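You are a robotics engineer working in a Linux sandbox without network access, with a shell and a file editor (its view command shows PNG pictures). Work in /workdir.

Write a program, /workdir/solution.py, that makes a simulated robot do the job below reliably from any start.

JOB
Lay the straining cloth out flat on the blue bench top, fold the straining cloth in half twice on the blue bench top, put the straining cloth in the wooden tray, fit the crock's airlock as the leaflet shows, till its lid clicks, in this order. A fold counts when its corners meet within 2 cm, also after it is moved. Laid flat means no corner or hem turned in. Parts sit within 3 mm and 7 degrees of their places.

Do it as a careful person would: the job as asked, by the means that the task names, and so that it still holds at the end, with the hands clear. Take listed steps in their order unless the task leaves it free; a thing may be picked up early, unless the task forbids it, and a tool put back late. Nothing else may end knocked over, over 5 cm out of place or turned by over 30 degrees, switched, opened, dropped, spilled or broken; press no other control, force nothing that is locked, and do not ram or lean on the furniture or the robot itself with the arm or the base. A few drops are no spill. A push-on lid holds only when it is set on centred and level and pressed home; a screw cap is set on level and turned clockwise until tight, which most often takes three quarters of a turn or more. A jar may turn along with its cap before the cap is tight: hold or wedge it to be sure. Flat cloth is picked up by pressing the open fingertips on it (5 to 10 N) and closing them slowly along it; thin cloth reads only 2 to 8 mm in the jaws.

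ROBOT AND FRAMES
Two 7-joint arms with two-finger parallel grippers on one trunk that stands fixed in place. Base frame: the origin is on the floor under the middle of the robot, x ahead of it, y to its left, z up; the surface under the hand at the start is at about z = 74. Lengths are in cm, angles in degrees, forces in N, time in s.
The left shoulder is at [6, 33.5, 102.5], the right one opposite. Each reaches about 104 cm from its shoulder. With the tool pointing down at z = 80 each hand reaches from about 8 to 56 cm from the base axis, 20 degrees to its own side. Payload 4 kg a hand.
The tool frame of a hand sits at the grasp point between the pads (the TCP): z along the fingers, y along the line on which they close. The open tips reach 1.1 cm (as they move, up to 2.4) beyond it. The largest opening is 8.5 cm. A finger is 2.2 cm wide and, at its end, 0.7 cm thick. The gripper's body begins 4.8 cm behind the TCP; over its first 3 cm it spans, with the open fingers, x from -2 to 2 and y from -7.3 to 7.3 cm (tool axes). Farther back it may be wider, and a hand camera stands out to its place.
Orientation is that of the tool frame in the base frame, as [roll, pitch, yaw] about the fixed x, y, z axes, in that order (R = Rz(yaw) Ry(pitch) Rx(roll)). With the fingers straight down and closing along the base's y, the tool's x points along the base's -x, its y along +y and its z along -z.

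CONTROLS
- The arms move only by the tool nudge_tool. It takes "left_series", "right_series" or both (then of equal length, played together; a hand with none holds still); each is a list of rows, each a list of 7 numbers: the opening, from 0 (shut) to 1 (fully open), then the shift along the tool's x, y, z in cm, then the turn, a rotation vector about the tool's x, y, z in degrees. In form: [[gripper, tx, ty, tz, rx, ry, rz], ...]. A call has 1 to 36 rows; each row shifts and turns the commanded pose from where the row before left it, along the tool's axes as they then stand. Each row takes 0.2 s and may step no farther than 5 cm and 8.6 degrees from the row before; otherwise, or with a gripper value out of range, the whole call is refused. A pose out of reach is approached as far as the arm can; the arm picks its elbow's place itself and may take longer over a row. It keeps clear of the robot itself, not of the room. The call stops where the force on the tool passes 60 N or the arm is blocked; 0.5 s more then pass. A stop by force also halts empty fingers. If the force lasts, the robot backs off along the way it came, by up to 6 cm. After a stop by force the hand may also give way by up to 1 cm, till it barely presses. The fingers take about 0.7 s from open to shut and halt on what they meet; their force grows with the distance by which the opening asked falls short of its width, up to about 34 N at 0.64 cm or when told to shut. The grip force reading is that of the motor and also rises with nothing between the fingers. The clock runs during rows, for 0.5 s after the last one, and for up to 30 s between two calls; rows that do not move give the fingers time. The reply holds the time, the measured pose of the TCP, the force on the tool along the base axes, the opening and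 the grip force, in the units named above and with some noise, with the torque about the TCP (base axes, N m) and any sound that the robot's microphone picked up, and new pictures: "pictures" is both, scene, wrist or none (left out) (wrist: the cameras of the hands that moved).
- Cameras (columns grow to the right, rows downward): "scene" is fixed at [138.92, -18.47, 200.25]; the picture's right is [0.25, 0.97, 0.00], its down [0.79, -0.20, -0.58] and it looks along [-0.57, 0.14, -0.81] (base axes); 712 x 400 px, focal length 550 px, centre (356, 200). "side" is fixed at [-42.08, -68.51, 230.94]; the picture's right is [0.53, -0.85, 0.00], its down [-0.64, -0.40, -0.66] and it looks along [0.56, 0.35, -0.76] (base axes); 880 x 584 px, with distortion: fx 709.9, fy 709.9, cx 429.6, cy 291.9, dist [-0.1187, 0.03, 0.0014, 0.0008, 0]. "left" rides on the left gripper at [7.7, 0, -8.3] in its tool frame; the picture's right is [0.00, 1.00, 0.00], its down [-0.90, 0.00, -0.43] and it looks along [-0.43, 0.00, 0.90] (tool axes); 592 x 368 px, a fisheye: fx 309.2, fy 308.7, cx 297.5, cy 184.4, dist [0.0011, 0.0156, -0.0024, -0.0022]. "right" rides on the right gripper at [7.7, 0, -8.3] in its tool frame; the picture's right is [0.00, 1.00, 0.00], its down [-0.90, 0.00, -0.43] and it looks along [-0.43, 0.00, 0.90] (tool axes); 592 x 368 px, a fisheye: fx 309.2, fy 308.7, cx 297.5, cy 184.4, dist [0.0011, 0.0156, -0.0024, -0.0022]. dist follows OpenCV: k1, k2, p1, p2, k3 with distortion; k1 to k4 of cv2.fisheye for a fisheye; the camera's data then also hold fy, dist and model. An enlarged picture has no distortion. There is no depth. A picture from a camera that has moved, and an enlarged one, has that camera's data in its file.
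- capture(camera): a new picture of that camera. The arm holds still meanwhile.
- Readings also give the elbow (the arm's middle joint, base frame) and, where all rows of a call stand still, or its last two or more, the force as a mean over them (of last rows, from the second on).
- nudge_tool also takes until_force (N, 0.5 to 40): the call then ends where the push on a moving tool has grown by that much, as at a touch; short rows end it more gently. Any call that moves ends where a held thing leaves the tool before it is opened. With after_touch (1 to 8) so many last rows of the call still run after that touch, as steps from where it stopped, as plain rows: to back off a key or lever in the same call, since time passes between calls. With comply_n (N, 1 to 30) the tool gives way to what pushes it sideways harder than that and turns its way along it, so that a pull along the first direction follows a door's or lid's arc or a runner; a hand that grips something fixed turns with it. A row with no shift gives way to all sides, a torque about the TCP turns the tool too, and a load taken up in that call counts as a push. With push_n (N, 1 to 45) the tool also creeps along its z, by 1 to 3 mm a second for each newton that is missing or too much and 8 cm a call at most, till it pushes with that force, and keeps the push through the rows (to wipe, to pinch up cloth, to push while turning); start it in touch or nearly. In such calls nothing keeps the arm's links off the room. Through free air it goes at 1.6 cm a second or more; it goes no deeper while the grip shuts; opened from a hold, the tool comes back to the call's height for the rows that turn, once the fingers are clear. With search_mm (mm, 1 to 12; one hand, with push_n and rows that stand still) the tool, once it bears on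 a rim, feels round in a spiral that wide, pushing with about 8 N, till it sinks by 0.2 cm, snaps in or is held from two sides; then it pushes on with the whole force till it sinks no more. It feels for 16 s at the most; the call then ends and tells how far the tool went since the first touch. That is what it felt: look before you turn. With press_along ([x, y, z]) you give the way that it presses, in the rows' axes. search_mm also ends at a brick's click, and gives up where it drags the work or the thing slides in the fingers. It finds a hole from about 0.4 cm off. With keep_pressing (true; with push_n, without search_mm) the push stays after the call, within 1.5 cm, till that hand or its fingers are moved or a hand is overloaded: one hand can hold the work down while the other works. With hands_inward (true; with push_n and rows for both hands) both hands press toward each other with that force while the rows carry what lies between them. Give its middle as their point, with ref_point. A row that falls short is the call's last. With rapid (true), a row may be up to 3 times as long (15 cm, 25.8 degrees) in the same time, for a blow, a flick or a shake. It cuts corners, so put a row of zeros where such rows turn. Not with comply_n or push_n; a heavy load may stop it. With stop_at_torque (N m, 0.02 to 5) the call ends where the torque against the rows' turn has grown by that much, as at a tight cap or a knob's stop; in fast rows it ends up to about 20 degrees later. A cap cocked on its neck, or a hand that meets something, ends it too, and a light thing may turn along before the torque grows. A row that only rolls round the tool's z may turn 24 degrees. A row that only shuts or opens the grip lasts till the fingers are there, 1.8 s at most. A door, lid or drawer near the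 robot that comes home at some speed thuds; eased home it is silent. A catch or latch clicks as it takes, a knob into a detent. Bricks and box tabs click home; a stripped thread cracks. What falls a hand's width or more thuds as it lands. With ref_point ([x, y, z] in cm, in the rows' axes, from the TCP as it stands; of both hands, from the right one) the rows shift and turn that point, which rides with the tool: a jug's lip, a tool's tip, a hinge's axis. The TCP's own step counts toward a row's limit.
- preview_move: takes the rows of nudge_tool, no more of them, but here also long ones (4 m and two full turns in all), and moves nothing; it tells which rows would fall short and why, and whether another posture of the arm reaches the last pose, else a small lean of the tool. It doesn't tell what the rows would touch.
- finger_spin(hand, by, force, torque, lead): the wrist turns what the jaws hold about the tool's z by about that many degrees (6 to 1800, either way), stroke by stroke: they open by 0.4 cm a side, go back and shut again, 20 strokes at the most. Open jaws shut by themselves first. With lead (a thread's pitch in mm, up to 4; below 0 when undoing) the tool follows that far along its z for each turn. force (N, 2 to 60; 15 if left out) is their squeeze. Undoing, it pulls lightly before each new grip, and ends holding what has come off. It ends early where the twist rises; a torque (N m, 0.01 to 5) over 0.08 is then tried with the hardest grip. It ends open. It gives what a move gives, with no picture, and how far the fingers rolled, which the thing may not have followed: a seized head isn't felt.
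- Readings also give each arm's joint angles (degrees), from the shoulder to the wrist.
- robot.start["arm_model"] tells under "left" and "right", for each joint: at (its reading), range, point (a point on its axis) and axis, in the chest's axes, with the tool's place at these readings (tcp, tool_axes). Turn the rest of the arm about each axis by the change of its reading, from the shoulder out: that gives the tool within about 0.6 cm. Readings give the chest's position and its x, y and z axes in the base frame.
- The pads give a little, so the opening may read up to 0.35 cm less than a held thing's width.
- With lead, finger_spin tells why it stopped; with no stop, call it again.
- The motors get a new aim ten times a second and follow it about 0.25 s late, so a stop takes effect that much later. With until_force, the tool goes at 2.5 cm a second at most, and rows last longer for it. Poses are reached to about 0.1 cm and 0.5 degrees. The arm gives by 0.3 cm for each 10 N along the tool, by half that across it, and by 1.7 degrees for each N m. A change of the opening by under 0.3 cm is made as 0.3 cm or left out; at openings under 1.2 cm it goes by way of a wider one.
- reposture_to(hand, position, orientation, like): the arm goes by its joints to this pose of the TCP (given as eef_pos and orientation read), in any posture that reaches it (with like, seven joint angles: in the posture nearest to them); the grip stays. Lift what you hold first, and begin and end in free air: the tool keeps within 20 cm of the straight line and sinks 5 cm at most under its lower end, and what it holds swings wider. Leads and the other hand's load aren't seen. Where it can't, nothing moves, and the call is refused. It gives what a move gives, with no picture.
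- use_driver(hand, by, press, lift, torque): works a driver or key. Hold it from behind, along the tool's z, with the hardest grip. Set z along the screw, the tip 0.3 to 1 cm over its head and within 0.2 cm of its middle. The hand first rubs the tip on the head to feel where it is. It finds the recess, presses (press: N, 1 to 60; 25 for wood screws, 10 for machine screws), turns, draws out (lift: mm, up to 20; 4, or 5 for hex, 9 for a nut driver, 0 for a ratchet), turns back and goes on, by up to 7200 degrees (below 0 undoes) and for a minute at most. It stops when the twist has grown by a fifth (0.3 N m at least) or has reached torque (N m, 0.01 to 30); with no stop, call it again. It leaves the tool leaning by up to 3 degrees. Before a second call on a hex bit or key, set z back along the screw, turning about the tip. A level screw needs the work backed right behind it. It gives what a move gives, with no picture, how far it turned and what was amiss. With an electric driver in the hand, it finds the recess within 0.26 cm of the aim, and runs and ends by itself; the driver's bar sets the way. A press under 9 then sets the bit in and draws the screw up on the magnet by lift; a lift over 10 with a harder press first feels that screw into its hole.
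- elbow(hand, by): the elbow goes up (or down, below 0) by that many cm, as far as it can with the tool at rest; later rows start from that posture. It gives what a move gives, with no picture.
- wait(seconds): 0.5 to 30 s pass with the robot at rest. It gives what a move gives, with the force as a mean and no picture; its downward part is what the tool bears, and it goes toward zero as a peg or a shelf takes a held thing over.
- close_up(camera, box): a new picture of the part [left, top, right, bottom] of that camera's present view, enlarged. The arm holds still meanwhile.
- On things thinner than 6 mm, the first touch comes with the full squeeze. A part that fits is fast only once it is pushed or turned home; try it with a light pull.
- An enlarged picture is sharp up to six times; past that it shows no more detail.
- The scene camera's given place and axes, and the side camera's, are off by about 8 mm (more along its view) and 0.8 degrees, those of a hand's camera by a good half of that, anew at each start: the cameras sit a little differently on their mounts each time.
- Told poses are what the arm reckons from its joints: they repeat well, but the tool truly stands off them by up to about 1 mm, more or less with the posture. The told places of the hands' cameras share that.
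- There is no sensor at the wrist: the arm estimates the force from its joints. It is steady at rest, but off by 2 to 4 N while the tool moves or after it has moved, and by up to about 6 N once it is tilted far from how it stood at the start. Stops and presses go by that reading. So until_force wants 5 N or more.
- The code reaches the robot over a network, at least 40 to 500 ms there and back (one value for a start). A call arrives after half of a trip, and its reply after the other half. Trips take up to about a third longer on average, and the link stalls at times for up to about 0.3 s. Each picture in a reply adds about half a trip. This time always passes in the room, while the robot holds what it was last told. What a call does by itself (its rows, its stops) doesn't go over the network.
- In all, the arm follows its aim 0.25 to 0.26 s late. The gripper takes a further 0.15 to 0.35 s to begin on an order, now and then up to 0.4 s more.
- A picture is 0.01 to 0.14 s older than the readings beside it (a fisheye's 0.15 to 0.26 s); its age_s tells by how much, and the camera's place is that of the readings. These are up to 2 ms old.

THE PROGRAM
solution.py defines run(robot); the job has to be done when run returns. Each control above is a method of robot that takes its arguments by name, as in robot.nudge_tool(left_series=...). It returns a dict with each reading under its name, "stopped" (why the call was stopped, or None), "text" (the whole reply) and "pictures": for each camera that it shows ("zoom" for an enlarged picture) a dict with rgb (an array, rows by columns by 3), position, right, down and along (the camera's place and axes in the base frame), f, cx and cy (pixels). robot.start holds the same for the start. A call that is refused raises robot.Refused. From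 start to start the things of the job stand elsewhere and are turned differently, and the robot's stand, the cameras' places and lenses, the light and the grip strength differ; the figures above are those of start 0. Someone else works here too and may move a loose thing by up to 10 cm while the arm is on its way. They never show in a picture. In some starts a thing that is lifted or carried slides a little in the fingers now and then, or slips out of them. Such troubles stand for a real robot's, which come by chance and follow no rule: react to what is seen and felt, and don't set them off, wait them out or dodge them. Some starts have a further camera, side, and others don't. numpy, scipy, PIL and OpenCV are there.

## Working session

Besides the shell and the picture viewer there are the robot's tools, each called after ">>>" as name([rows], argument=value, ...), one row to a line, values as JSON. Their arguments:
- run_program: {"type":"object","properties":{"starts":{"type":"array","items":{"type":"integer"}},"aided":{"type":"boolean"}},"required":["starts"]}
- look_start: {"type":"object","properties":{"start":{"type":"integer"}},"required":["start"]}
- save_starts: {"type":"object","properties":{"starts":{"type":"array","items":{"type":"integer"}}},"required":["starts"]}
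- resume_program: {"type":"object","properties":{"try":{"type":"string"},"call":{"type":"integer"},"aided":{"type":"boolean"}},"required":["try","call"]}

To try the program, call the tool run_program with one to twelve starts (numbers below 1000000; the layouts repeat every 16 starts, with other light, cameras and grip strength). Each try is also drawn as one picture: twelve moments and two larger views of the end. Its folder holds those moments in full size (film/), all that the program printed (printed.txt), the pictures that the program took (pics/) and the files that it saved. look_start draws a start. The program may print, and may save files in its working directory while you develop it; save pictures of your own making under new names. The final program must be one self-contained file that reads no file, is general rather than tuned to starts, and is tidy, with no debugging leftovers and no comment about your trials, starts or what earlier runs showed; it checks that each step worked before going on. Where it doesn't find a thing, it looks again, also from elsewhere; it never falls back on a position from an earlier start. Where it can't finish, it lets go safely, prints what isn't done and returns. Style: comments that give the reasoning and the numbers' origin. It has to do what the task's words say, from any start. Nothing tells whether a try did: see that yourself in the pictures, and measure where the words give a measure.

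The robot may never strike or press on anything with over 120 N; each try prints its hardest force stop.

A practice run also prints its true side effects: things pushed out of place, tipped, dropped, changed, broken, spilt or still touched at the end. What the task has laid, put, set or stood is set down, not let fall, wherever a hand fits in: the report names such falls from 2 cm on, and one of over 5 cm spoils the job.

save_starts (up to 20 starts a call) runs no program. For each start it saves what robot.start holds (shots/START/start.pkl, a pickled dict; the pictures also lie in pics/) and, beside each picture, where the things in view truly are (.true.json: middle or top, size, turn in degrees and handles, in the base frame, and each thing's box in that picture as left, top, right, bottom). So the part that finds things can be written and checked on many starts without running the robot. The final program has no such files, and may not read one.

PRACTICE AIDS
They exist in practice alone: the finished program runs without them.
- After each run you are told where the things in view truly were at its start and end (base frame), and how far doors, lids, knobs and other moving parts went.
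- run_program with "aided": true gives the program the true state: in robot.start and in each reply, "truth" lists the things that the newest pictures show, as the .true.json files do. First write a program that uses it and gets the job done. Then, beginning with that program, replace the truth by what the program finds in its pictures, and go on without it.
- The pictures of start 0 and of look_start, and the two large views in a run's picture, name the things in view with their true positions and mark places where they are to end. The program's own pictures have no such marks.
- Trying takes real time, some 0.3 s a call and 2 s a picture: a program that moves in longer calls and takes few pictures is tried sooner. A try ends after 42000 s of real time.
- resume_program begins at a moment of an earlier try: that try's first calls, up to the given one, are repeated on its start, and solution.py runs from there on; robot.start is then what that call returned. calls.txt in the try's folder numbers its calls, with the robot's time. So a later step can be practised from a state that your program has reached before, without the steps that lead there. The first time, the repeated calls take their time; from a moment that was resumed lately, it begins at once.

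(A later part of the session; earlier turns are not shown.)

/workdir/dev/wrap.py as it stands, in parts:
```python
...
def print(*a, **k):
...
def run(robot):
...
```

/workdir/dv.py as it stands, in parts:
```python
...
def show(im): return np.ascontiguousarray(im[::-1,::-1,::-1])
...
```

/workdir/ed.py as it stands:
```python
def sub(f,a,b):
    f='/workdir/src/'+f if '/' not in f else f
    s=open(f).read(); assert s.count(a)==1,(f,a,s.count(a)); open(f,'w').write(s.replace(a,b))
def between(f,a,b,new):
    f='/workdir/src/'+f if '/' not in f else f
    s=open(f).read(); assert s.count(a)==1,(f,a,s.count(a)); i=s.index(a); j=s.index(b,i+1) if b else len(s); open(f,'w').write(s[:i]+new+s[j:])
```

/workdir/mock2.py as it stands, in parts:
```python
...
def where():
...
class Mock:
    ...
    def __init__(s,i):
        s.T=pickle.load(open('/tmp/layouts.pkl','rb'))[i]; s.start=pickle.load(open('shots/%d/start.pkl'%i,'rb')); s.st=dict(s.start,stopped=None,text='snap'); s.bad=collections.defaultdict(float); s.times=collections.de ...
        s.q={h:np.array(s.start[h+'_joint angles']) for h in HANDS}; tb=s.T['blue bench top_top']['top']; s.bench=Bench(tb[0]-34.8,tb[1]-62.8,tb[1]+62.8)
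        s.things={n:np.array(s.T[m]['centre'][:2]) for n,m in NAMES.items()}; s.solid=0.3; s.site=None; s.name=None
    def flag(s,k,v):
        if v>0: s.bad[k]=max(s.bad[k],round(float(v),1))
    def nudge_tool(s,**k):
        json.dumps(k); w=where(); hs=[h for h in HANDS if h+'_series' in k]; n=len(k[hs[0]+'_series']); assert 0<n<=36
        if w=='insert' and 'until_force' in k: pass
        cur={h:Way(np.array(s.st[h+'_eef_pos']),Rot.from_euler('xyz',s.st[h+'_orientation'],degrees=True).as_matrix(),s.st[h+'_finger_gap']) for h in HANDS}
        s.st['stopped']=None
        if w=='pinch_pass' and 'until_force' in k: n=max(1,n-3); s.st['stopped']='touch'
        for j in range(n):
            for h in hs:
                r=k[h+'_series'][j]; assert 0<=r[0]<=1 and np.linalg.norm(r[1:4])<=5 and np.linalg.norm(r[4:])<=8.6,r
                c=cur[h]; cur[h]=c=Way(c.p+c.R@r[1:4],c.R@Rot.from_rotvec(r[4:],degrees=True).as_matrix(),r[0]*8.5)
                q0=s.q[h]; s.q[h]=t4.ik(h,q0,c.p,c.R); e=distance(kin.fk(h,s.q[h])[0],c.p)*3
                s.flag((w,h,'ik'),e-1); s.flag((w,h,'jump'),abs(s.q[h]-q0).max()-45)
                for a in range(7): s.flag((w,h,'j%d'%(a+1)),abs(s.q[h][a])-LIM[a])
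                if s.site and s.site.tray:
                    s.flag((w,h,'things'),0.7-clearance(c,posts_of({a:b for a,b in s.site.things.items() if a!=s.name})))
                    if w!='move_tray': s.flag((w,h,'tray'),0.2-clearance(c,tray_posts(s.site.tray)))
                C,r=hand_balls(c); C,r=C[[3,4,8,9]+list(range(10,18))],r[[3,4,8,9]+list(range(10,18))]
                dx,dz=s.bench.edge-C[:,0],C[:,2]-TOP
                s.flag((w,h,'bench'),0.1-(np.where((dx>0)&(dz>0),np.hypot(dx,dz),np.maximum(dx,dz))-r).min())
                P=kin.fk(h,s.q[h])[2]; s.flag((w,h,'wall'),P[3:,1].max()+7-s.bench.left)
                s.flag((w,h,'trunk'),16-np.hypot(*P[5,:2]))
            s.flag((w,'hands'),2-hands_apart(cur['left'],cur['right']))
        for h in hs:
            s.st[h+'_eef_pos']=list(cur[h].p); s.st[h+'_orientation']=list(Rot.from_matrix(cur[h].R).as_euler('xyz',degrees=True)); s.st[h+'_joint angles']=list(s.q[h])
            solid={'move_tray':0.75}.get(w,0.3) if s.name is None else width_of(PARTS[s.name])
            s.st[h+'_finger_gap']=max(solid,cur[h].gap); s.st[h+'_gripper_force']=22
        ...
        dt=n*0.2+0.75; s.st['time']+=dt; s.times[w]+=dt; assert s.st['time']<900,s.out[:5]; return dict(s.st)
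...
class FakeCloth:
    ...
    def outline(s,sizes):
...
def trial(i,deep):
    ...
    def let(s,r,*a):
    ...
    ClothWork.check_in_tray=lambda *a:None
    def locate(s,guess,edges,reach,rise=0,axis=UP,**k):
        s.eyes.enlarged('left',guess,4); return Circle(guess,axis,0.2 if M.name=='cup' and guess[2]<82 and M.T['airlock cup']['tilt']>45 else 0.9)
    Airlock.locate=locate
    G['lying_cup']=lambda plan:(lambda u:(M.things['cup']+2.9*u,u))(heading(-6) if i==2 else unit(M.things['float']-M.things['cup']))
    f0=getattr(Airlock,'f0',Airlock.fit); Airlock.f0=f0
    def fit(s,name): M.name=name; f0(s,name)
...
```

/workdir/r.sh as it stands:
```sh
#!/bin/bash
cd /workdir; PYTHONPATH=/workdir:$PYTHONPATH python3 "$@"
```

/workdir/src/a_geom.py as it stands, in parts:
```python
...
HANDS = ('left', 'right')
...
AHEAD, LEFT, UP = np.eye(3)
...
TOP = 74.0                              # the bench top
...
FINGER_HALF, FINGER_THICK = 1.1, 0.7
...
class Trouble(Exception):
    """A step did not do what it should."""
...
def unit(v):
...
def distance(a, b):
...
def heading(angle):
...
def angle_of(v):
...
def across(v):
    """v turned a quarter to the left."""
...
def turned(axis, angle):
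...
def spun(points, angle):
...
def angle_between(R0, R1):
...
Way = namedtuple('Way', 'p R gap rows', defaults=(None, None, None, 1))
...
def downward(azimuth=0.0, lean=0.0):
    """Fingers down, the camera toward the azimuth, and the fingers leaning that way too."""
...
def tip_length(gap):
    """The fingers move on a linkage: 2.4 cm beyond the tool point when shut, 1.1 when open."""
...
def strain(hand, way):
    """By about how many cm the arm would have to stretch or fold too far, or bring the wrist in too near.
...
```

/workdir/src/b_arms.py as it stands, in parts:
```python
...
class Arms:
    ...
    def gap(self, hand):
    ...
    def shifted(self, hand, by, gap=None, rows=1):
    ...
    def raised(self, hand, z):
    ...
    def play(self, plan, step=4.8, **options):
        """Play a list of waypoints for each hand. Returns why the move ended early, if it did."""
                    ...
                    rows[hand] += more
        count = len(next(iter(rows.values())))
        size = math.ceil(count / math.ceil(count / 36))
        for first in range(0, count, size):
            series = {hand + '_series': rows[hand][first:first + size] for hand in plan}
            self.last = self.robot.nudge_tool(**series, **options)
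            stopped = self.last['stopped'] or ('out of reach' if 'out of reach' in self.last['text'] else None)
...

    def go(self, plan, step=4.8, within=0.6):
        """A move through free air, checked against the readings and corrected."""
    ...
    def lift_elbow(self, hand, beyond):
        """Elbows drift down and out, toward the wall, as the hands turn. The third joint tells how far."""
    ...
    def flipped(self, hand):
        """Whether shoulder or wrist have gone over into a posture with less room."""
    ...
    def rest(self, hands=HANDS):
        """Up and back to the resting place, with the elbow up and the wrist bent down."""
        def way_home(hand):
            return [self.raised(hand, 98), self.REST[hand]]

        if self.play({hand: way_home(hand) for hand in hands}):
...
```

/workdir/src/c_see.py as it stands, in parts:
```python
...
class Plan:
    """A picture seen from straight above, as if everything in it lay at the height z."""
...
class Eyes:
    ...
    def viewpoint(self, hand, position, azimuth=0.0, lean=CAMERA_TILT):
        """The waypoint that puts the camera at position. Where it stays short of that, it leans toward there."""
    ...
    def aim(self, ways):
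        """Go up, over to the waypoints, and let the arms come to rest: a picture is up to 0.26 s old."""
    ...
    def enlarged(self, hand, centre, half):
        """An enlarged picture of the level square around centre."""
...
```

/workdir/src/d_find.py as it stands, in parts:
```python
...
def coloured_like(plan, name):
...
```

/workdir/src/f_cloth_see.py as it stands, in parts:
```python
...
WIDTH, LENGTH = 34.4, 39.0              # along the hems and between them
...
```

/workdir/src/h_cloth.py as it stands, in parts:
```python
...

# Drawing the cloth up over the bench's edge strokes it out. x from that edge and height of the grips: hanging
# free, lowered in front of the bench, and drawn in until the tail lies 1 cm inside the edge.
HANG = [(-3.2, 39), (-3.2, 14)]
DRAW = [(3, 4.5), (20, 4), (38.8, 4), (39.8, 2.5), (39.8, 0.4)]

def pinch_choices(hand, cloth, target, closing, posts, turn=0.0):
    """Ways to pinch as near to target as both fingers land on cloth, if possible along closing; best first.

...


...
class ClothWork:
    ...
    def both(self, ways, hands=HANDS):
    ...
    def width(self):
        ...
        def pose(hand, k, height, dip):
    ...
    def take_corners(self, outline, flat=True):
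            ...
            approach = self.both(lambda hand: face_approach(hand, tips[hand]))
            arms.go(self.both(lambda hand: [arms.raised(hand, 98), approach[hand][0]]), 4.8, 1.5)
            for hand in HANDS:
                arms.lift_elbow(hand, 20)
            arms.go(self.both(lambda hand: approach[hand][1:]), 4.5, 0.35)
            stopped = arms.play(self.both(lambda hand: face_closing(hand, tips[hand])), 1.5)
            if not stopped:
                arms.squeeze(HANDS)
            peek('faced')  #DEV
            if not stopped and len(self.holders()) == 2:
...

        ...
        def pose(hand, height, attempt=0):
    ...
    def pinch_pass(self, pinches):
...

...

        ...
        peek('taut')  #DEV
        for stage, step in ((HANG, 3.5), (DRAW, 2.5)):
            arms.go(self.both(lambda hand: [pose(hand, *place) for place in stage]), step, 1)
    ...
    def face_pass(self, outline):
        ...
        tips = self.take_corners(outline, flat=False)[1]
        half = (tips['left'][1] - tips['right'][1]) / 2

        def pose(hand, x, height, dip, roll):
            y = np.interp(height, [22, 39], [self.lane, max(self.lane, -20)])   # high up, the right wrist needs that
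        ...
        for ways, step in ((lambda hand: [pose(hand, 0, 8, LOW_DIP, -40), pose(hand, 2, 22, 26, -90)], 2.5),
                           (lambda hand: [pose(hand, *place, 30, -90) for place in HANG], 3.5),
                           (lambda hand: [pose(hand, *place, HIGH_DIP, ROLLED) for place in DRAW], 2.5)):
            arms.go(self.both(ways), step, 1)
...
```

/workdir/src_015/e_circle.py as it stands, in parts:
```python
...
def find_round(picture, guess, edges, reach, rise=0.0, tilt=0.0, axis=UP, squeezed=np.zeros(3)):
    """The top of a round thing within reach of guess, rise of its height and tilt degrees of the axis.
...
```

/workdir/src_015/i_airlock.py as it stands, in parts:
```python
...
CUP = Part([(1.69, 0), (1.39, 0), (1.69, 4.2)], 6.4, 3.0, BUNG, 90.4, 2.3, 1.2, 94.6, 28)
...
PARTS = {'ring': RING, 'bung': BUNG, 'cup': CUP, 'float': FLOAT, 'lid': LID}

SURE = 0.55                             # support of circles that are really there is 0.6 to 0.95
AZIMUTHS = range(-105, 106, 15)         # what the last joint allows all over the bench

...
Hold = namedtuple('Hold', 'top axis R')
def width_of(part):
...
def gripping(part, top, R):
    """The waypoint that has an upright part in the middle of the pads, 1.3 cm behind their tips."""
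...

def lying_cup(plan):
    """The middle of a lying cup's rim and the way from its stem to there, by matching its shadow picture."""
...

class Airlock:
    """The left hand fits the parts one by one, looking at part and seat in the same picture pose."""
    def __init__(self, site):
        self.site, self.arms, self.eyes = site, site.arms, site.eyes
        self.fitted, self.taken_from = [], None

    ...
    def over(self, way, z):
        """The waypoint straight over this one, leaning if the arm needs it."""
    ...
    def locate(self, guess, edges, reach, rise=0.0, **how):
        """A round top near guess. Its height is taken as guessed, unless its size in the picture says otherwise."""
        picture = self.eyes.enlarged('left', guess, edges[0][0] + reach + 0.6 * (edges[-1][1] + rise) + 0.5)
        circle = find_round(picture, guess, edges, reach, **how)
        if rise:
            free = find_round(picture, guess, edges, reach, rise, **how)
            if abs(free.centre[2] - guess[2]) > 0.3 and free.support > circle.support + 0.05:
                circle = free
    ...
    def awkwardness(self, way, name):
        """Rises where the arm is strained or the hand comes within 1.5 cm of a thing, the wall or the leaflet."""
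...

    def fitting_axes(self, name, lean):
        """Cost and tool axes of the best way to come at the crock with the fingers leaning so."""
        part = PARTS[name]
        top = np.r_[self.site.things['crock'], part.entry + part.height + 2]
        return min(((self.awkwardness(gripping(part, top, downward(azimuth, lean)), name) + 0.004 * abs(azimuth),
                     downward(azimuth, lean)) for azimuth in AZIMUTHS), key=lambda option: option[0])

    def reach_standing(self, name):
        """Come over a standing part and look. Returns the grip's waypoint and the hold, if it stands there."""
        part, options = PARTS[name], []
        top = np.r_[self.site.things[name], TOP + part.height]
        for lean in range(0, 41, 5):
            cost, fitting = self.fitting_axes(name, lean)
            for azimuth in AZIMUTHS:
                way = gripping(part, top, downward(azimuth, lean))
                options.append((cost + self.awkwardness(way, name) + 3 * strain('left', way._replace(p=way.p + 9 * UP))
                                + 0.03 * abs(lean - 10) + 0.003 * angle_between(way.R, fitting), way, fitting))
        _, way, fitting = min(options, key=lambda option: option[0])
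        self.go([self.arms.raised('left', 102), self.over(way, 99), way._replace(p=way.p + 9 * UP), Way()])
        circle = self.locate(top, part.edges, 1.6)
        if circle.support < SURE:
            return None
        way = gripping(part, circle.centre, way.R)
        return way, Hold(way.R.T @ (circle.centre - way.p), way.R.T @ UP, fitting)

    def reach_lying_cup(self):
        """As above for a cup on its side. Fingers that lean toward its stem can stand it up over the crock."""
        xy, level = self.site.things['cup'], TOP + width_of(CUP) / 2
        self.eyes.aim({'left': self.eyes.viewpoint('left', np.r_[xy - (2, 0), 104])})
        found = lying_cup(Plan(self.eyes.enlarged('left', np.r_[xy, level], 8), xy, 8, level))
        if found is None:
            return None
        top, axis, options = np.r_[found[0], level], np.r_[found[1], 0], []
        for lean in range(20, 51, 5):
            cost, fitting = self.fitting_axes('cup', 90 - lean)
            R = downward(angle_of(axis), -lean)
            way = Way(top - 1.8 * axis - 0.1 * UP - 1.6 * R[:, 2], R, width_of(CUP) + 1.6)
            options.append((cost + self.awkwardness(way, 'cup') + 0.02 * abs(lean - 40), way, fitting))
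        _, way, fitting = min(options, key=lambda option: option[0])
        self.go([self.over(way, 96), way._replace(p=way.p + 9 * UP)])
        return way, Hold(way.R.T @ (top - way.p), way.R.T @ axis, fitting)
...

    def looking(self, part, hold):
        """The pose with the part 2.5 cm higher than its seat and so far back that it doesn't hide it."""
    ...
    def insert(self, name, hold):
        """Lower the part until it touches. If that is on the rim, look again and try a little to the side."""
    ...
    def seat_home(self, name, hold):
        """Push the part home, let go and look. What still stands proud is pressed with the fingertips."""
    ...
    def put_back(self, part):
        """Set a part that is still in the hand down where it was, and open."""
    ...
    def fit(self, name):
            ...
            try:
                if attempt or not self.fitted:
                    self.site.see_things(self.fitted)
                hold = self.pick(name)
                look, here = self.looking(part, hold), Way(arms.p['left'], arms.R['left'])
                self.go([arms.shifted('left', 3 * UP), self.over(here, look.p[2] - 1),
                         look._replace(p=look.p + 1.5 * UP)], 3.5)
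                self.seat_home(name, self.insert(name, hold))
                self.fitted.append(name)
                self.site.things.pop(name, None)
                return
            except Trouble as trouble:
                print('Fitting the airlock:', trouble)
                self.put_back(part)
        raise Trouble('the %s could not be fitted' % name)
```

View /workdir/v/a.png

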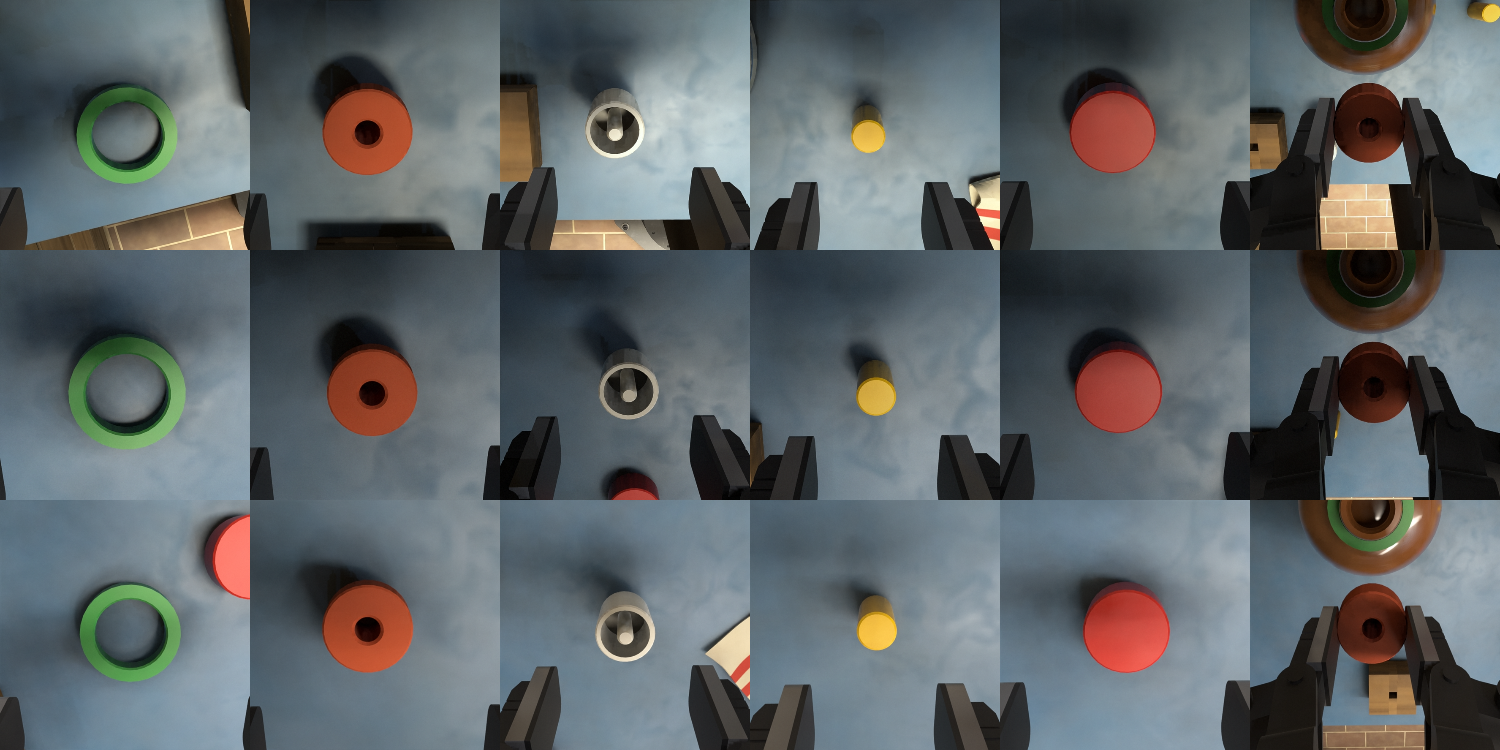

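```bash
cd /workdir; python3 - <<'E'
from ed import *
# ---- arms
sub('b_arms.py',"""        count = len(next(iter(rows.values())))
        size = math.ceil(count / math.ceil(count / 36))
""","""        count = len(next(iter(rows.values())))
        if not count:
            return None
        size = math.ceil(count / math.ceil(count / 36))
""")
sub('b_arms.py',"""        def way_home(hand):
            return [self.raised(hand, 98), self.REST[hand]]
""","""        def way_home(hand):                             # a flipped arm would swing its elbow out on the way
            return [self.raised(hand, 98), None if self.flipped(hand) else self.REST[hand]]
""")
sub('h_cloth.py',"""            arms.go(self.both(lambda hand: [arms.raised(hand, 98), approach[hand][0]]), 4.8, 1.5)
            for hand in HANDS:
                arms.lift_elbow(hand, 20)
            arms.go(self.both(lambda hand: approach[hand][1:]), 4.5, 0.35)
""","""            arms.go(self.both(lambda hand: [arms.raised(hand, 98), approach[hand][0]]), 4.8, 1.5)
            # The left arm reaches across. With its elbow low, fingers and forearm would line up and the wrist flip.
            arms.lift_elbow('right', 25)
            arms.lift_elbow('left', 8)
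            arms.go(self.both(lambda hand: approach[hand][1:4]), 4.5, 1)
            arms.lift_elbow('left', 8)
            arms.go(self.both(lambda hand: approach[hand][4:]), 4.5, 0.35)
""")

# ---- airlock
between('i_airlock.py',"def lying_cup(plan):","class Airlock:",'''def lying(plan, name):
    """The middle of a part on its side and the way from its foot to its top, by matching its shadow picture.

    Of the float and the lid, which end is which doesn't show.
    """
    part, own = PARTS[name], coloured_like(plan, name)
    if part is CUP:
        own &= ~coloured_like(plan, 'float')
    wide, narrow = WAISTS.get(name, (part.height, 0))
    size = 5 * plan.density
    offsets, best = np.stack(np.mgrid[-size:size + 1, -size:size + 1], -1) / plan.density, None
    for angle in range(0, 360, 4):
        along, aside = np.moveaxis(spun(offsets, -angle), -1, 0)
        radius = np.where(along > part.height / 2 - wide, width_of(part) / 2, narrow)
        shape = (abs(along) < part.height / 2) & (abs(aside) < radius)
        score = cv2.filter2D(own * np.float32(2) - 1, -1, np.float32(shape / shape.sum()),
                             borderType=cv2.BORDER_CONSTANT)
        if best is None or score.max() > best[0]:
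            best = (score.max(), plan.points.reshape(-1, 2)[score.argmax()], heading(angle))
    return (np.r_[best[1], plan.z], np.r_[best[2], 0]) if best[0] > 0.5 else None


def upside_down(picture, centre, name):
    """Bung, float and lid have flat tops, which are evenly lit. Their undersides show walls in shade."""
    if name in ('ring', 'cup'):
        return False
    plan = Plan(picture, centre, 2.5, centre[2], 20)
    radii = distance(plan.points, centre[:2])
    face = plan.light[(radii < width_of(PARTS[name]) / 2 - 0.2) & (radii > 0.7 * (name == 'bung'))]
    print('EVEN', name, np.ptp(np.percentile(face, (2, 98))))  #DEV
    return np.ptp(np.percentile(face, (2, 98))) > 0.3


''')
sub('i_airlock.py',"""SURE = 0.55                             # support of circles that are really there is 0.6 to 0.95
""","""WAISTS = {'bung': (1.2, 1.45), 'cup': (4.2, 0.55)}      # how far under the top they narrow, and to what radius

SURE = 0.55                             # support of circles that are really there is 0.6 to 0.95
""")
sub('i_airlock.py',"""        picture = self.eyes.enlarged('left', guess, edges[0][0] + reach + 0.6 * (edges[-1][1] + rise) + 0.5)
        circle = find_round(picture, guess, edges, reach, **how)
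        if rise:
            free = find_round(picture, guess, edges, reach, rise, **how)
""","""        self.picture = self.eyes.enlarged('left', guess, edges[0][0] + reach + 0.6 * (edges[-1][1] + rise) + 0.5)
        circle = find_round(self.picture, guess, edges, reach, **how)
        if rise:
            free = find_round(self.picture, guess, edges, reach, rise, **how)
""")
sub('i_airlock.py',"self.fitted, self.taken_from = [], None","self.fitted, self.taken_from, self.picture = [], None, None")
between('i_airlock.py',"    def fitting_axes(self, name, lean):","    def looking(self, part, hold):",'''    def fitting_axes(self, name, lean):
        """Cost and tool axes of the best way to come at the crock with the fingers leaning so."""
        part, options = PARTS[name], []
        top = np.r_[self.site.things['crock'], part.entry + part.height + 2]
        for azimuth in AZIMUTHS:
            way = gripping(part, top, downward(azimuth, lean))
            look = self.looking(part, Hold(way.R.T @ (top - way.p), None, way.R))
            options.append((self.awkwardness(way, name) + self.awkwardness(look, name) + 0.004 * abs(azimuth), way.R))
        return min(options, key=lambda option: option[0])

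    def come_over(self, way):
        self.go([self.arms.raised('left', 102), self.over(way, 99)])
        self.arms.lift_elbow('left', 40)
        self.go([way._replace(p=way.p + 9 * UP), Way()])

    def reach_standing(self, name):
        """Come over a part and look. Returns the grip's waypoint and the hold, if the part stands on one end."""
        part, options = PARTS[name], []
        top = np.r_[self.site.things[name], TOP + part.height]
        for lean in range(0, 41, 5):
            cost, fitting = self.fitting_axes(name, lean)
            for azimuth in AZIMUTHS:
                way = gripping(part, top, downward(azimuth, lean))
                options.append((cost + self.awkwardness(way, name) + 3 * strain('left', way._replace(p=way.p + 9 * UP))
                                + 0.03 * abs(lean - 10) + 0.003 * angle_between(way.R, fitting), way, fitting))
        _, way, fitting = min(options, key=lambda option: option[0])
        self.come_over(way)
        circle = self.locate(top, part.edges, 1.6)
        if circle.support < SURE + 0.05:                # the rounded end of a lying part gets up to 0.55
            return None
        way = gripping(part, circle.centre, way.R)
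        return way, Hold(way.R.T @ (circle.centre - way.p), way.R.T @ UP, fitting)

    def find_lying(self, name):
        middle = np.r_[self.site.things[name], TOP + width_of(PARTS[name]) / 2]
        self.eyes.aim({'left': self.eyes.viewpoint('left', np.r_[middle[:2] - (2, 0), 104])})
        found = lying(Plan(self.eyes.enlarged('left', middle, 8), middle, 8, middle[2]), name)
        if found is None:
            raise Trouble('the %s is not where it was seen' % name)
        return found

    def reach_lying_cup(self, middle, axis):
        """Fingers that lean toward a lying cup's stem can stand it up over the crock. Returns as reach_standing."""
        top, options = middle + axis * CUP.height / 2, []
        for lean in range(20, 51, 5):
            cost, fitting = self.fitting_axes('cup', 90 - lean)
            R = downward(angle_of(axis), -lean)
            way = Way(top - 1.8 * axis - 0.1 * UP - 1.6 * R[:, 2], R, width_of(CUP) + 1.6)
            options.append((cost + self.awkwardness(way, 'cup') + 0.02 * abs(lean - 40), way, fitting))
        _, way, fitting = min(options, key=lambda option: option[0])
        self.come_over(way)
        return way, Hold(way.R.T @ (top - way.p), way.R.T @ axis, fitting)

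    def turn_on_bench(self, name, middle, axis, unwanted):
        """Take a fallen part across its body and set it down turned. unwanted rates the axis that it gets."""
        part, options = PARTS[name], []

        def rests(axis):
            return (part.height if abs(axis[2]) > 0.5 else width_of(part)) / 2

        def holding(R, axis, beyond):
            tip = np.r_[middle[:2], TOP + rests(axis)] + beyond * R[:, 2]
            return Way(tip - tip_length(width_of(part)) * R[:, 2], R, width_of(part) + 1.6)

        firsts = AZIMUTHS if axis[2] else [a for a in (angle_of(axis), angle_of(-axis)) if abs(a) < 110]
        for first, second in ((first, second) for first in firsts for second in AZIMUTHS):
            for leans in ((0, 0), (25, 25), (50, -40), (-40, 50), (60, -30), (-30, 60)):
                R0, R1 = downward(first, leans[0]), downward(second, leans[1])
                axes = (axis, R1 @ R0.T @ axis)
                if unwanted(axes[1]) < 5:
                    # The fingertips go as far past the middle as the bench lets them, before and after.
                    beyond = min(1, *((rests(each) - 0.25 - FINGER_HALF * abs(R[2, 0])) / -R[2, 2]
                                      for R, each in zip((R0, R1), axes)))
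                    ways = [holding(R, each, beyond) for R, each in zip((R0, R1), axes)]
                    options.append((unwanted(axes[1]) + sum(self.awkwardness(way, name) for way in ways) - beyond
                                    + 0.004 * (abs(first) + abs(second)), ways))
        take, put = min(options, key=lambda option: option[0])[1]
        self.come_over(take)
        self.grip(name, take)
        self.go([Way(take.p + 4 * UP), Way(put.p + 4 * UP, put.R), Way(put.p + 0.7 * UP)], 2.5, 0.3)
        self.play([Way(put.p - 0.1 * UP)], 0.25, until_force=6)
        self.taken_from = None
        self.play([Way(gap=put.gap), Way(), self.arms.shifted('left', 3 * UP - 3 * put.R[:, 2])], 1.5)
        self.site.things[name] = middle[:2]
        self.arms.rest(['left'])

    def reach(self, name):
        """Returns the grip's waypoint and the hold. A part that has fallen over is first put right."""
        for _ in range(5):
            if name not in self.site.things:
                break
            found = self.reach_standing(name)
            if found:
                way, hold = found
                top = way.p + way.R @ hold.top
                if not upside_down(self.picture, top, name):
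                    return found
                self.turn_on_bench(name, top, -UP, lambda axis: 10 * abs(axis[2]))
                middle, axis = self.find_lying(name)
                self.turn_on_bench(name, middle, axis * np.sign(axis @ self.laid), lambda axis: 10 * (1 - axis[2]))
                continue
            middle, axis = self.find_lying(name)
            if name != 'cup':
                self.turn_on_bench(name, middle, axis, lambda axis: 10 * (1 - axis[2]))
            elif abs(angle_of(axis)) > 100:
                self.turn_on_bench(name, middle, axis, lambda axis: 10 * abs(axis[2]) + 2 * (1 - axis[0]))
            else:
                return self.reach_lying_cup(middle, axis)
        raise Trouble('the %s is not to be had' % name)

    def holds(self, part):
        """The pads and the rubber give, so a grip reads up to 0.45 cm under the part's width."""
        return -0.6 < self.arms.gap('left') - width_of(part) < 0.3 and self.arms.opening['left'] < width_of(part)

    def grip(self, name, way):
        part = PARTS[name]
        self.go([way._replace(p=way.p + (part.grip + 1) * UP)], 2.5, 0.3)
        if not self.play([way], 0.5, until_force=12):
            self.play([Way(gap=width_of(part) + 0.5), Way(gap=width_of(part) - 0.8), Way(rows=2)])
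        if not self.holds(part):
            raise Trouble('the fingers missed the %s' % name)
        self.taken_from = way

    def pick(self, name):
        way, hold = self.reach(name)
        self.grip(name, way)
        shift = way.R.T @ (way.p - self.arms.pose('left').p)
        return hold._replace(top=(hold.top + shift) * (1, 0, 1))    # the jaws centre it

''')
sub('i_airlock.py',"""                self.turn_on_bench(name, top, -UP, lambda axis: 10 * abs(axis[2]))
                middle, axis = self.find_lying(name)
                self.turn_on_bench(name, middle, axis * np.sign(axis @ self.laid), lambda axis: 10 * (1 - axis[2]))
                continue
            middle, axis = self.find_lying(name)
            if name != 'cup':
                self.turn_on_bench(name, middle, axis, lambda axis: 10 * (1 - axis[2]))
""","""                laid = self.turn_on_bench(name, top, -UP, lambda axis: 10 * abs(axis[2]))
            middle, axis = self.find_lying(name)
            if name != 'cup':
                axis = -axis if found and axis @ laid < 0 else axis
                self.turn_on_bench(name, middle, axis, lambda axis: 10 * (1 - axis[2]))
""")
sub('i_airlock.py',"""        \"\"\"Take a fallen part across its body and set it down turned. unwanted rates the axis that it gets.\"\"\"
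""","""        \"\"\"Take a fallen part across its body and set it down turned. Returns its new axis, which unwanted rates.\"\"\"
""")
sub('i_airlock.py',"""        self.arms.rest(['left'])

    def reach(""","""        self.arms.rest(['left'])
        return put.R @ take.R.T @ axis

    def reach(""")
sub('i_airlock.py',"""                         look._replace(p=look.p + 1.5 * UP)], 3.5)
                self.seat_home(name, self.insert(name, hold))
                self.fitted.append(name)
                self.site.things.pop(name, None)
                return
            except Trouble as trouble:
                print('Fitting the airlock:', trouble)
                self.put_back(part)
""","""                         look._replace(p=look.p + 1.5 * UP)], 3.5)
                arms.lift_elbow('left', 40)
                self.seat_home(name, self.insert(name, hold))
                self.fitted.append(name)
                self.site.things.pop(name, None)
                return
            except Trouble as trouble:
                print('Fitting the airlock:', trouble)
                self.put_back(part)
""")
sub('i_airlock.py',"""            try:
                if attempt or not self.fitted:
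""","""            try:
                if arms.flipped('left'):
                    self.play([arms.raised('left', 108)])       # well over the airlock, as the hand may sink
                    arms.rest(['left'])
                if attempt or not self.fitted:
""")
s=open('mock2.py').read()
a=s.index("    G['lying_cup']"); b=s.index("    f0=getattr")
s=s[:a]+'''    rng=np.random.default_rng(i); M.axes={n:UP for n in PARTS}
    if M.T['airlock cup']['tilt']>45: M.axes['cup']=np.r_[heading(-6) if i==2 else unit(M.things['float']-M.things['cup']),0]
    if os.environ.get('FALL'):
        for n in ('bung','cup','float','lid'): M.axes[n]=np.r_[heading(rng.uniform(0,360)),0]
    G['lying']=lambda plan,name:(np.r_[M.things[name],plan.z],M.axes[name]*(1 if name in('cup','bung') else rng.choice([-1,1])))
    G['upside_down']=lambda p,c,name:M.axes[name][2]<-0.5
    t0=getattr(Airlock,'t0',Airlock.turn_on_bench); Airlock.t0=t0
    def g(s,name,middle,axis,un):
        sg=np.sign(axis@M.axes[name]); r=t0(s,name,middle,axis,un); M.axes[name]=r*sg; return r
    Airlock.turn_on_bench=g
'''+s[b:]
s=s.replace("0.2 if M.name=='cup' and guess[2]<82 and M.T['airlock cup']['tilt']>45 else 0.9","0.2 if guess[2]<82 and abs(M.axes[M.name][2])<0.5 else 0.9")
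s=s.replace("    run(M)\n","    if os.environ.get('NOCLOTH'): G['put_cloth_away']=lambda *a:None\n    run(M)\n")
s=s.replace("if s.site and s.site.tray:","if s.site and s.site.tray and w not in('insert','seat_home','push'):")
open('mock2.py','w').write(s)
E
./mk.sh dev; time OMP_NUM_THREADS=1 ./r.sh mock2.py 1 2>&1 | cut -c1-900
```

```text
1955 solution.py
0 edge 37.2 yb -10 lane -13 t 570 [('Done.',)] 
     face_pass.right.j6=0.1 put_in_tray.left.tray=0.4 put_in_tray.right.tray=0.4 let_go_of_faces.left.tray=0.9 let_go_of_faces.right.tray=0.9
1 edge 32.2 yb 0 lane -16 t 577 [('Done.',)] 
     reposture.left.[132. -37. 103.  76.  12.  84.  67.]=1.0 let_go.right.tray=0.3 face_pass.right.tray=0.2 let_go_of_faces.right.tray=1.2 put_in_tray.left.tray=0.4 put_in_tray.right.tray=0.4 let_go_of_faces.left.tray=0.9
4 edge 37.2 yb 0 lane -18 t 569 [('Done.',)] 
     let_go.right.tray=0.8 let_go_of_faces.right.tray=1.1 put_in_tray.left.tray=0.4 put_in_tray.right.tray=0.4 let_go_of_faces.left.tray=0.9
5 edge 37.2 yb 0 lane -18 t 570 [('Done.',)] 
     let_go.right.tray=0.8 let_go_of_faces.right.tray=1.1 put_in_tray.left.tray=0.4 put_in_tray.right.tray=0.4 let_go_of_faces.left.tray=0.9
8 edge 37.2 yb -10 lane -14 t 570 [('Done.',)] 
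     face_pass.right.j6=0.1 put_in_tray.left.tray=0.4 put_in_tray.right.tray=0.4 let_go_of_faces.left.tray=0.9 let_go_of_faces.right.tray=0.9
9 edge 37.2 yb -10 lane -13 t 571 [('Done.',)] 
     face_pass.right.j6=0.1 put_in_tray.left.tray=0.4 put_in_tray.right.tray=0.4 let_go_of_faces.left.tray=0.9 let_go_of_faces.right.tray=0.9
12 edge 42.2 yb -10 lane -13 t 572 [('Done.',)] 
     put_in_tray.left.tray=0.4 put_in_tray.right.tray=0.4 let_go_of_faces.left.tray=0.9 let_go_of_faces.right.tray=0.9
13 edge 32.2 yb -5 lane -18 t 574 [('Done.',)] 
     let_go.right.tray=1.0 face_pass.right.j6=1.8 face_pass.right.tray=0.2 let_go_of_faces.right.tray=1.3 put_in_tray.left.tray=0.4 put_in_tray.right.tray=0.4 let_go_of_faces.left.tray=0.9
{'survey': 7, 'measure_edge': 2, 'see_tray': 15, 'move_tray': 37, 'see_cloth': 49, 'pinch': 47, 'pinch_pass': 59, 'let_go': 9, 'slide': 55, 'take_corners': 41, 'elbow': 16, 'face_pass': 13, 'let_go_of_faces': 25, 'rest': 19, 'fold': 15, 'put_in_tray': 13, 'see_things': 4, 'come_over': 17, 'grip': 24, 'fit': 16, 'sight': 6, 'insert': 24, 'seat_home': 16, 'push': 11, 'run': 2}
real	1m26.325s
user	2m42.265s
sys	0m0.127s
```

```bash
cd /workdir; python3 - <<'E'
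from ed import *
between('h_cloth.py',"# Drawing the cloth up over","def pinch_choices",'''def draw_places(depth=LENGTH):
    """Drawing the cloth up over the bench's edge strokes it out. x from that edge and height of the grips, in two
    stages: hanging free and lowered in front of the bench, then drawn in until the tail lies 1 cm inside the edge.
    """
    return [(-3.2, 39), (-3.2, 14)], [(3, 4.5), (20, 4), (depth - 0.2, 4), (depth + 0.8, 2.5), (depth + 0.8, 0.4)]


''')
sub('h_cloth.py',"for stage, step in ((HANG, 3.5), (DRAW, 2.5)):","for stage, step in zip(draw_places(), (3.5, 2.5)):")
sub('h_cloth.py',"""        half = (tips['left'][1] - tips['right'][1]) / 2

        def pose(hand, x, height, dip, roll):""","""        half, (hang, draw) = (tips['left'][1] - tips['right'][1]) / 2, draw_places(outline.size[0])

        def pose(hand, x, height, dip, roll):""")
sub('h_cloth.py',"for place in HANG]","for place in hang]")
sub('h_cloth.py',"for place in DRAW]","for place in draw]")
s=open('mock2.py').read()
s=s.replace("s.name=None\n","s.name=None; s.lane=0\n",1)
open('mock2.py','w').write(s)
E
NOCLOTH=1 OMP_NUM_THREADS=1 ./r.sh mock2.py 1 2>&1 | cut -c1-400;  FALL=1 NOCLOTH=1 OMP_NUM_THREADS=1 ./r.sh mock2.py 1 2>&1 | cut -c1-600
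```

```text
0 edge 37.2 yb -10 lane 10 t 148 [('Done.',)] 
     
2 edge 37.2 yb -5 lane 5 t 161 [('Done.',)] 
     reposture.left.[ 52.  15.  28. 116. -77. -18.  57.]=1.0
1 edge 32.2 yb 0 lane -0 t 155 [('Done.',)] 
     reposture.left.[132. -37. 103.  76.  12.  84.  67.]=1.0
3 edge 37.2 yb -5 lane 5 t 150 [('Done.',)] 
     
6 edge 32.2 yb 0 lane -0 t 149 [('Done.',)] 
     
4 edge 37.2 yb 0 lane -0 t 148 [('Done.',)] 
     
5 edge 37.2 yb 0 lane -0 t 149 [('Done.',)] 
     
7 edge 42.2 yb 5 lane -5 t 163 [('Done.',)] 
     grip.left.things=0.2 reposture.left.[ -9.   9.   4. 122.  48. -15. -41.]=1.0
8 edge 37.2 yb -10 lane 10 t 148 [('Done.',)] 
     
10 edge 37.2 yb 0 lane -0 t 153 [('Done.',)] 
     survey.left.wall=4.0
9 edge 37.2 yb -10 lane 10 t 148 [('Done.',)] 
     
11 edge 32.2 yb -15 lane 15 t 149 [('Done.',)] 
     
12 edge 42.2 yb -10 lane 10 t 151 [('Done.',)] 
     
14 edge 42.2 yb -5 lane 5 t 151 [('Done.',)] 
     
13 edge 32.2 yb -5 lane 5 t 151 [('Done.',)] 
     
{'survey': 7, 'measure_edge': 2, 'rest': 2, 'see_things': 4, 'come_over': 17, 'grip': 24, 'fit': 16, 'sight': 6, 'insert': 24, 'seat_home': 16, 'push': 11, 'run': 2}
0 edge 37.2 yb -10 lane 10 t 287 [('Done.',)] 
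     grip.left.things=1.9 turn_on_bench.left.things=1.2 turn_on_bench.left.j7=53.6 rest.left.j7=55.1 reposture.left.[  28.   57.  -44.   45. -122. -108.  230.]=1.0 reposture.left.[ 93.  44.  67. 119. -28.  -6. -22.]=1.0
2 edge 37.2 yb -5 lane 5 t 313 [('Done.',)] 
     reposture.left.[ 24.  20.  -1. 136. -55. -44.  23.]=1.0 reposture.left.[ 52.  15.  28. 115. -77. -18.  57.]=1.0 come_over.left.wall=8.2 grip.left.wall=11.2 grip.left.things=0.1 turn_on_bench.left.wall=10.8 reposture.left.[-32.  24. -34. 134. -12. -36.  21.]=1.0 come_over.left.ik=0.2 come_over.left.j6=12.2 grip.left.j6=8.1 turn_on_bench.left.j6=1.9 rest.left.wall=3.0 reposture.left.[-47.  25. -34. 134.  12. -32.   9.]=1.0
1 edge 32.2 yb 0 lane -0 t 292 [('Done.',)] 
     reposture.left.[132. -37. 103.  76.  12.  84.  67.]=1.0 come_over.left.j7=3.9 grip.left.j7=21.1 grip.left.things=1.4 turn_on_bench.left.j7=17.9 grip.left.wall=4.8 turn_on_bench.left.wall=6.9 rest.left.j6=1.6 come_over.left.ik=1.8 come_over.left.j6=14.3 grip.left.ik=0.4 grip.left.j6=5.3 turn_on_bench.left.j6=3.8 rest.left.wall=2.9 reposture.left.[-63.  28. -39. 130.  30. -28.   2.]=1.0
3 edge 37.2 yb -5 lane 5 t 334 [('Done.',)] 
     come_over.left.wall=8.2 grip.left.wall=8.2 fit.left.wall=8.2 reposture.left.[ 49.  18.   6. 122. -79. -53.  42.]=1.0 turn_on_bench.left.wall=7.0 rest.left.j6=1.9 come_over.left.j7=5.5 grip.left.j7=20.2 turn_on_bench.left.j7=17.3 turn_on_bench.left.things=0.7 reposture.left.[ 72.  34.  85. 132. -12.   5. -35.]=1.0
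4 edge 37.2 yb 0 lane -0 t 355 [('Done.',)] 
     come_over.left.ik=13.5 come_over.left.j6=3.6 grip.left.ik=12.8 grip.left.j6=2.2 turn_on_bench.left.ik=12.2 turn_on_bench.left.j6=0.1 turn_on_bench.left.wall=10.4 rest.left.wall=8.5 reposture.left.[-71.  46. -60. 114.  35.  -8.  15.]=1.0 come_over.left.j7=2.6 grip.left.j7=9.6 turn_on_bench.left.j7=7.3 rest.left.j6=1.4 come_over.left.wall=0.2 grip.left.wall=0.2 grip.left.things=0.1
6 edge 32.2 yb 0 lane -0 t 360 [('Done.',)] 
     come_over.left.j4=8.7 come_over.left.trunk=0.3 come_over.left.j7=32.0 grip.left.j4=8.2 grip.left.j7=48.2 grip.left.trunk=0.3 turn_on_bench.left.j4=6.9 turn_on_bench.left.j7=45.9 turn_on_bench.left.trunk=0.7 grip.left.things=0.4 rest.left.trunk=0.7 come_over.left.j6=5.4 reposture.left.[118.  36.  85. 131.  18.  17. -76.]=1.0 reposture.left.[121.  53.  90. 135.  -7.   8. -59.]=1.0 reposture.left.[119.  41.  90. 131.  -6.  16. -52.]=1.0
5 edge 37.2 yb 0 lane -0 t 284 [('Done.',)] 
     grip.left.things=1.0 turn_on_bench.left.things=1.0 turn_on_bench.left.wall=1.2 reposture.left.[-48.  21.  -7. 133.  57. -41. -23.]=1.0 fit.left.wall=12.5 reposture.left.[-49.  16.  -5. 125.  80. -54. -41.]=1.0 reposture.left.[106.  53.  85. 128.   5.  15. -73.]=1.0 come_over.left.j6=1.1 reposture.left.[102.  43.  85. 124.  -2.  21. -59.]=1.0
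8 edge 37.2 yb -10 lane 10 t 239 [('Done.',)] 
     come_over.left.wall=22.6 turn_on_bench.left.j7=15.9 rest.left.j7=17.2 rest.left.j6=0.3 reposture.left.[  41.   55.   43.   47.  140. -117. -192.]=1.0 fit.left.jump=18.7 grip.left.wall=22.6 turn_on_bench.left.wall=22.6 reposture.left.[ -0.  26.   6. 122.  14. -29. -11.]=1.0
7 edge 42.2 yb 5 lane -5 t 344 [('Done.',)] 
     grip.left.things=2.6 fit.left.wall=10.5 reposture.left.[-43.  13.  -7. 129.  71. -49. -37.]=1.0 reposture.left.[ 41.  21.  -3. 134. -75. -51.  29.]=1.0 come_over.left.j7=10.2 grip.left.j7=17.8 turn_on_bench.left.j7=14.9 turn_on_bench.left.things=2.6 reposture.left.[-58.  31. -29. 118.  51. -25. -18.]=1.0 come_over.left.wall=10.4 grip.left.wall=10.4 turn_on_bench.left.wall=10.4 rest.left.wall=6.5 reposture.left.[-75.  43. -57. 117.   7. -15.  36.]=1.0
9 edge 37.2 yb -10 lane 10 t 264 [('Done.',)] 
     grip.left.things=0.6 turn_on_bench.left.things=1.1 come_over.left.ik=12.4 grip.left.ik=11.5 fit.left.ik=10.0 reposture.left.[ 59.  14.  33. 130. -41. -34.  19.]=1.0 grip.left.j7=13.9 turn_on_bench.left.j7=9.9 reposture.left.[ 72.  22.  59. 129.   7.  -9. -31.]=1.0
10 edge 37.2 yb 0 lane -0 t 243 [('Done.',)] 
     survey.left.wall=4.0 reposture.left.[  2.   9. -12. 128. -34. -26.  27.]=1.0 reposture.left.[-40.  29. -21. 121.  31. -27.  -9.]=1.0 grip.left.things=1.2 turn_on_bench.left.things=0.7 reposture.left.[-50.  20. -53. 132.   2. -12.  19.]=1.0
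12 edge 42.2 yb -10 lane 10 t 296 [('Done.',)] 
     come_over.left.wall=6.6 grip.left.wall=6.6 turn_on_bench.left.wall=6.6 come_over.left.ik=13.0 grip.left.ik=12.1 fit.left.ik=11.1 reposture.left.[ 40.  12.  10. 131. -48. -39.  27.]=1.0 grip.left.things=0.6 turn_on_bench.left.things=1.9 reposture.left.[ 54.  31.  63. 136. -15. -24. -22.]=1.0 reposture.left.[ 55.  30.  62. 137. -18. -24. -19.]=1.0
11 edge 32.2 yb -15 lane 15 t 352 [('Done.',)] 
     come_over.left.wall=5.2 grip.left.wall=5.2 turn_on_bench.left.wall=6.9 reposture.left.[ 81.  37.  73. 136. -49. -14.  -4.]=1.0 reposture.left.[ 83.  28.  60. 138. -50. -24.   4.]=1.0 come_over.left.j7=11.9 grip.left.j7=18.3 turn_on_bench.left.j7=15.5 turn_on_bench.left.jump=3.3 rest.left.wall=3.8 reposture.left.[117.  42.  80. 137. -35.  -9. -20.]=1.0 reposture.left.[119.  45.  84. 137. -11.  -7. -45.]=1.0
13 edge 32.2 yb -5 lane 5 t 304 [('Done.',)] 
     come_over.left.things=0.1 grip.left.things=5.1 fit.left.things=2.9 find_lying.left.wall=1.4 come_over.left.wall=25.3 grip.left.wall=25.2 turn_on_bench.left.wall=25.2 come_over.left.jump=11.1
14 edge 42.2 yb -5 lane 5 t 361 [('Done.',)] 
     come_over.left.wall=13.9 turn_on_bench.left.things=0.6 reposture.left.[ 74.  53.  88. 132.  -5.   9. -61.]=1.0 reposture.left.[ 53.  11.  12. 125. -73. -37.  46.]=1.0 grip.left.wall=16.8 turn_on_bench.left.wall=15.9 rest.left.wall=3.5 reposture.left.[-46.  29. -37. 126.   3. -28.  19.]=1.0 reposture.left.[  9.  20.  -4. 135. -21. -37.  11.]=1.0 reposture.left.[ 60.  26.  42. 132. -46. -28.   8.]=1.0
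{'survey': 7, 'measure_edge': 2, 'rest': 16, 'see_things': 4, 'come_over': 58, 'grip': 47, 'fit': 19, 'sight': 6, 'insert': 25, 'seat_home': 17, 'find_lying': 10, 'turn_on_bench': 40, 'push': 11, 'elbow': 2, 'run': 2}
```

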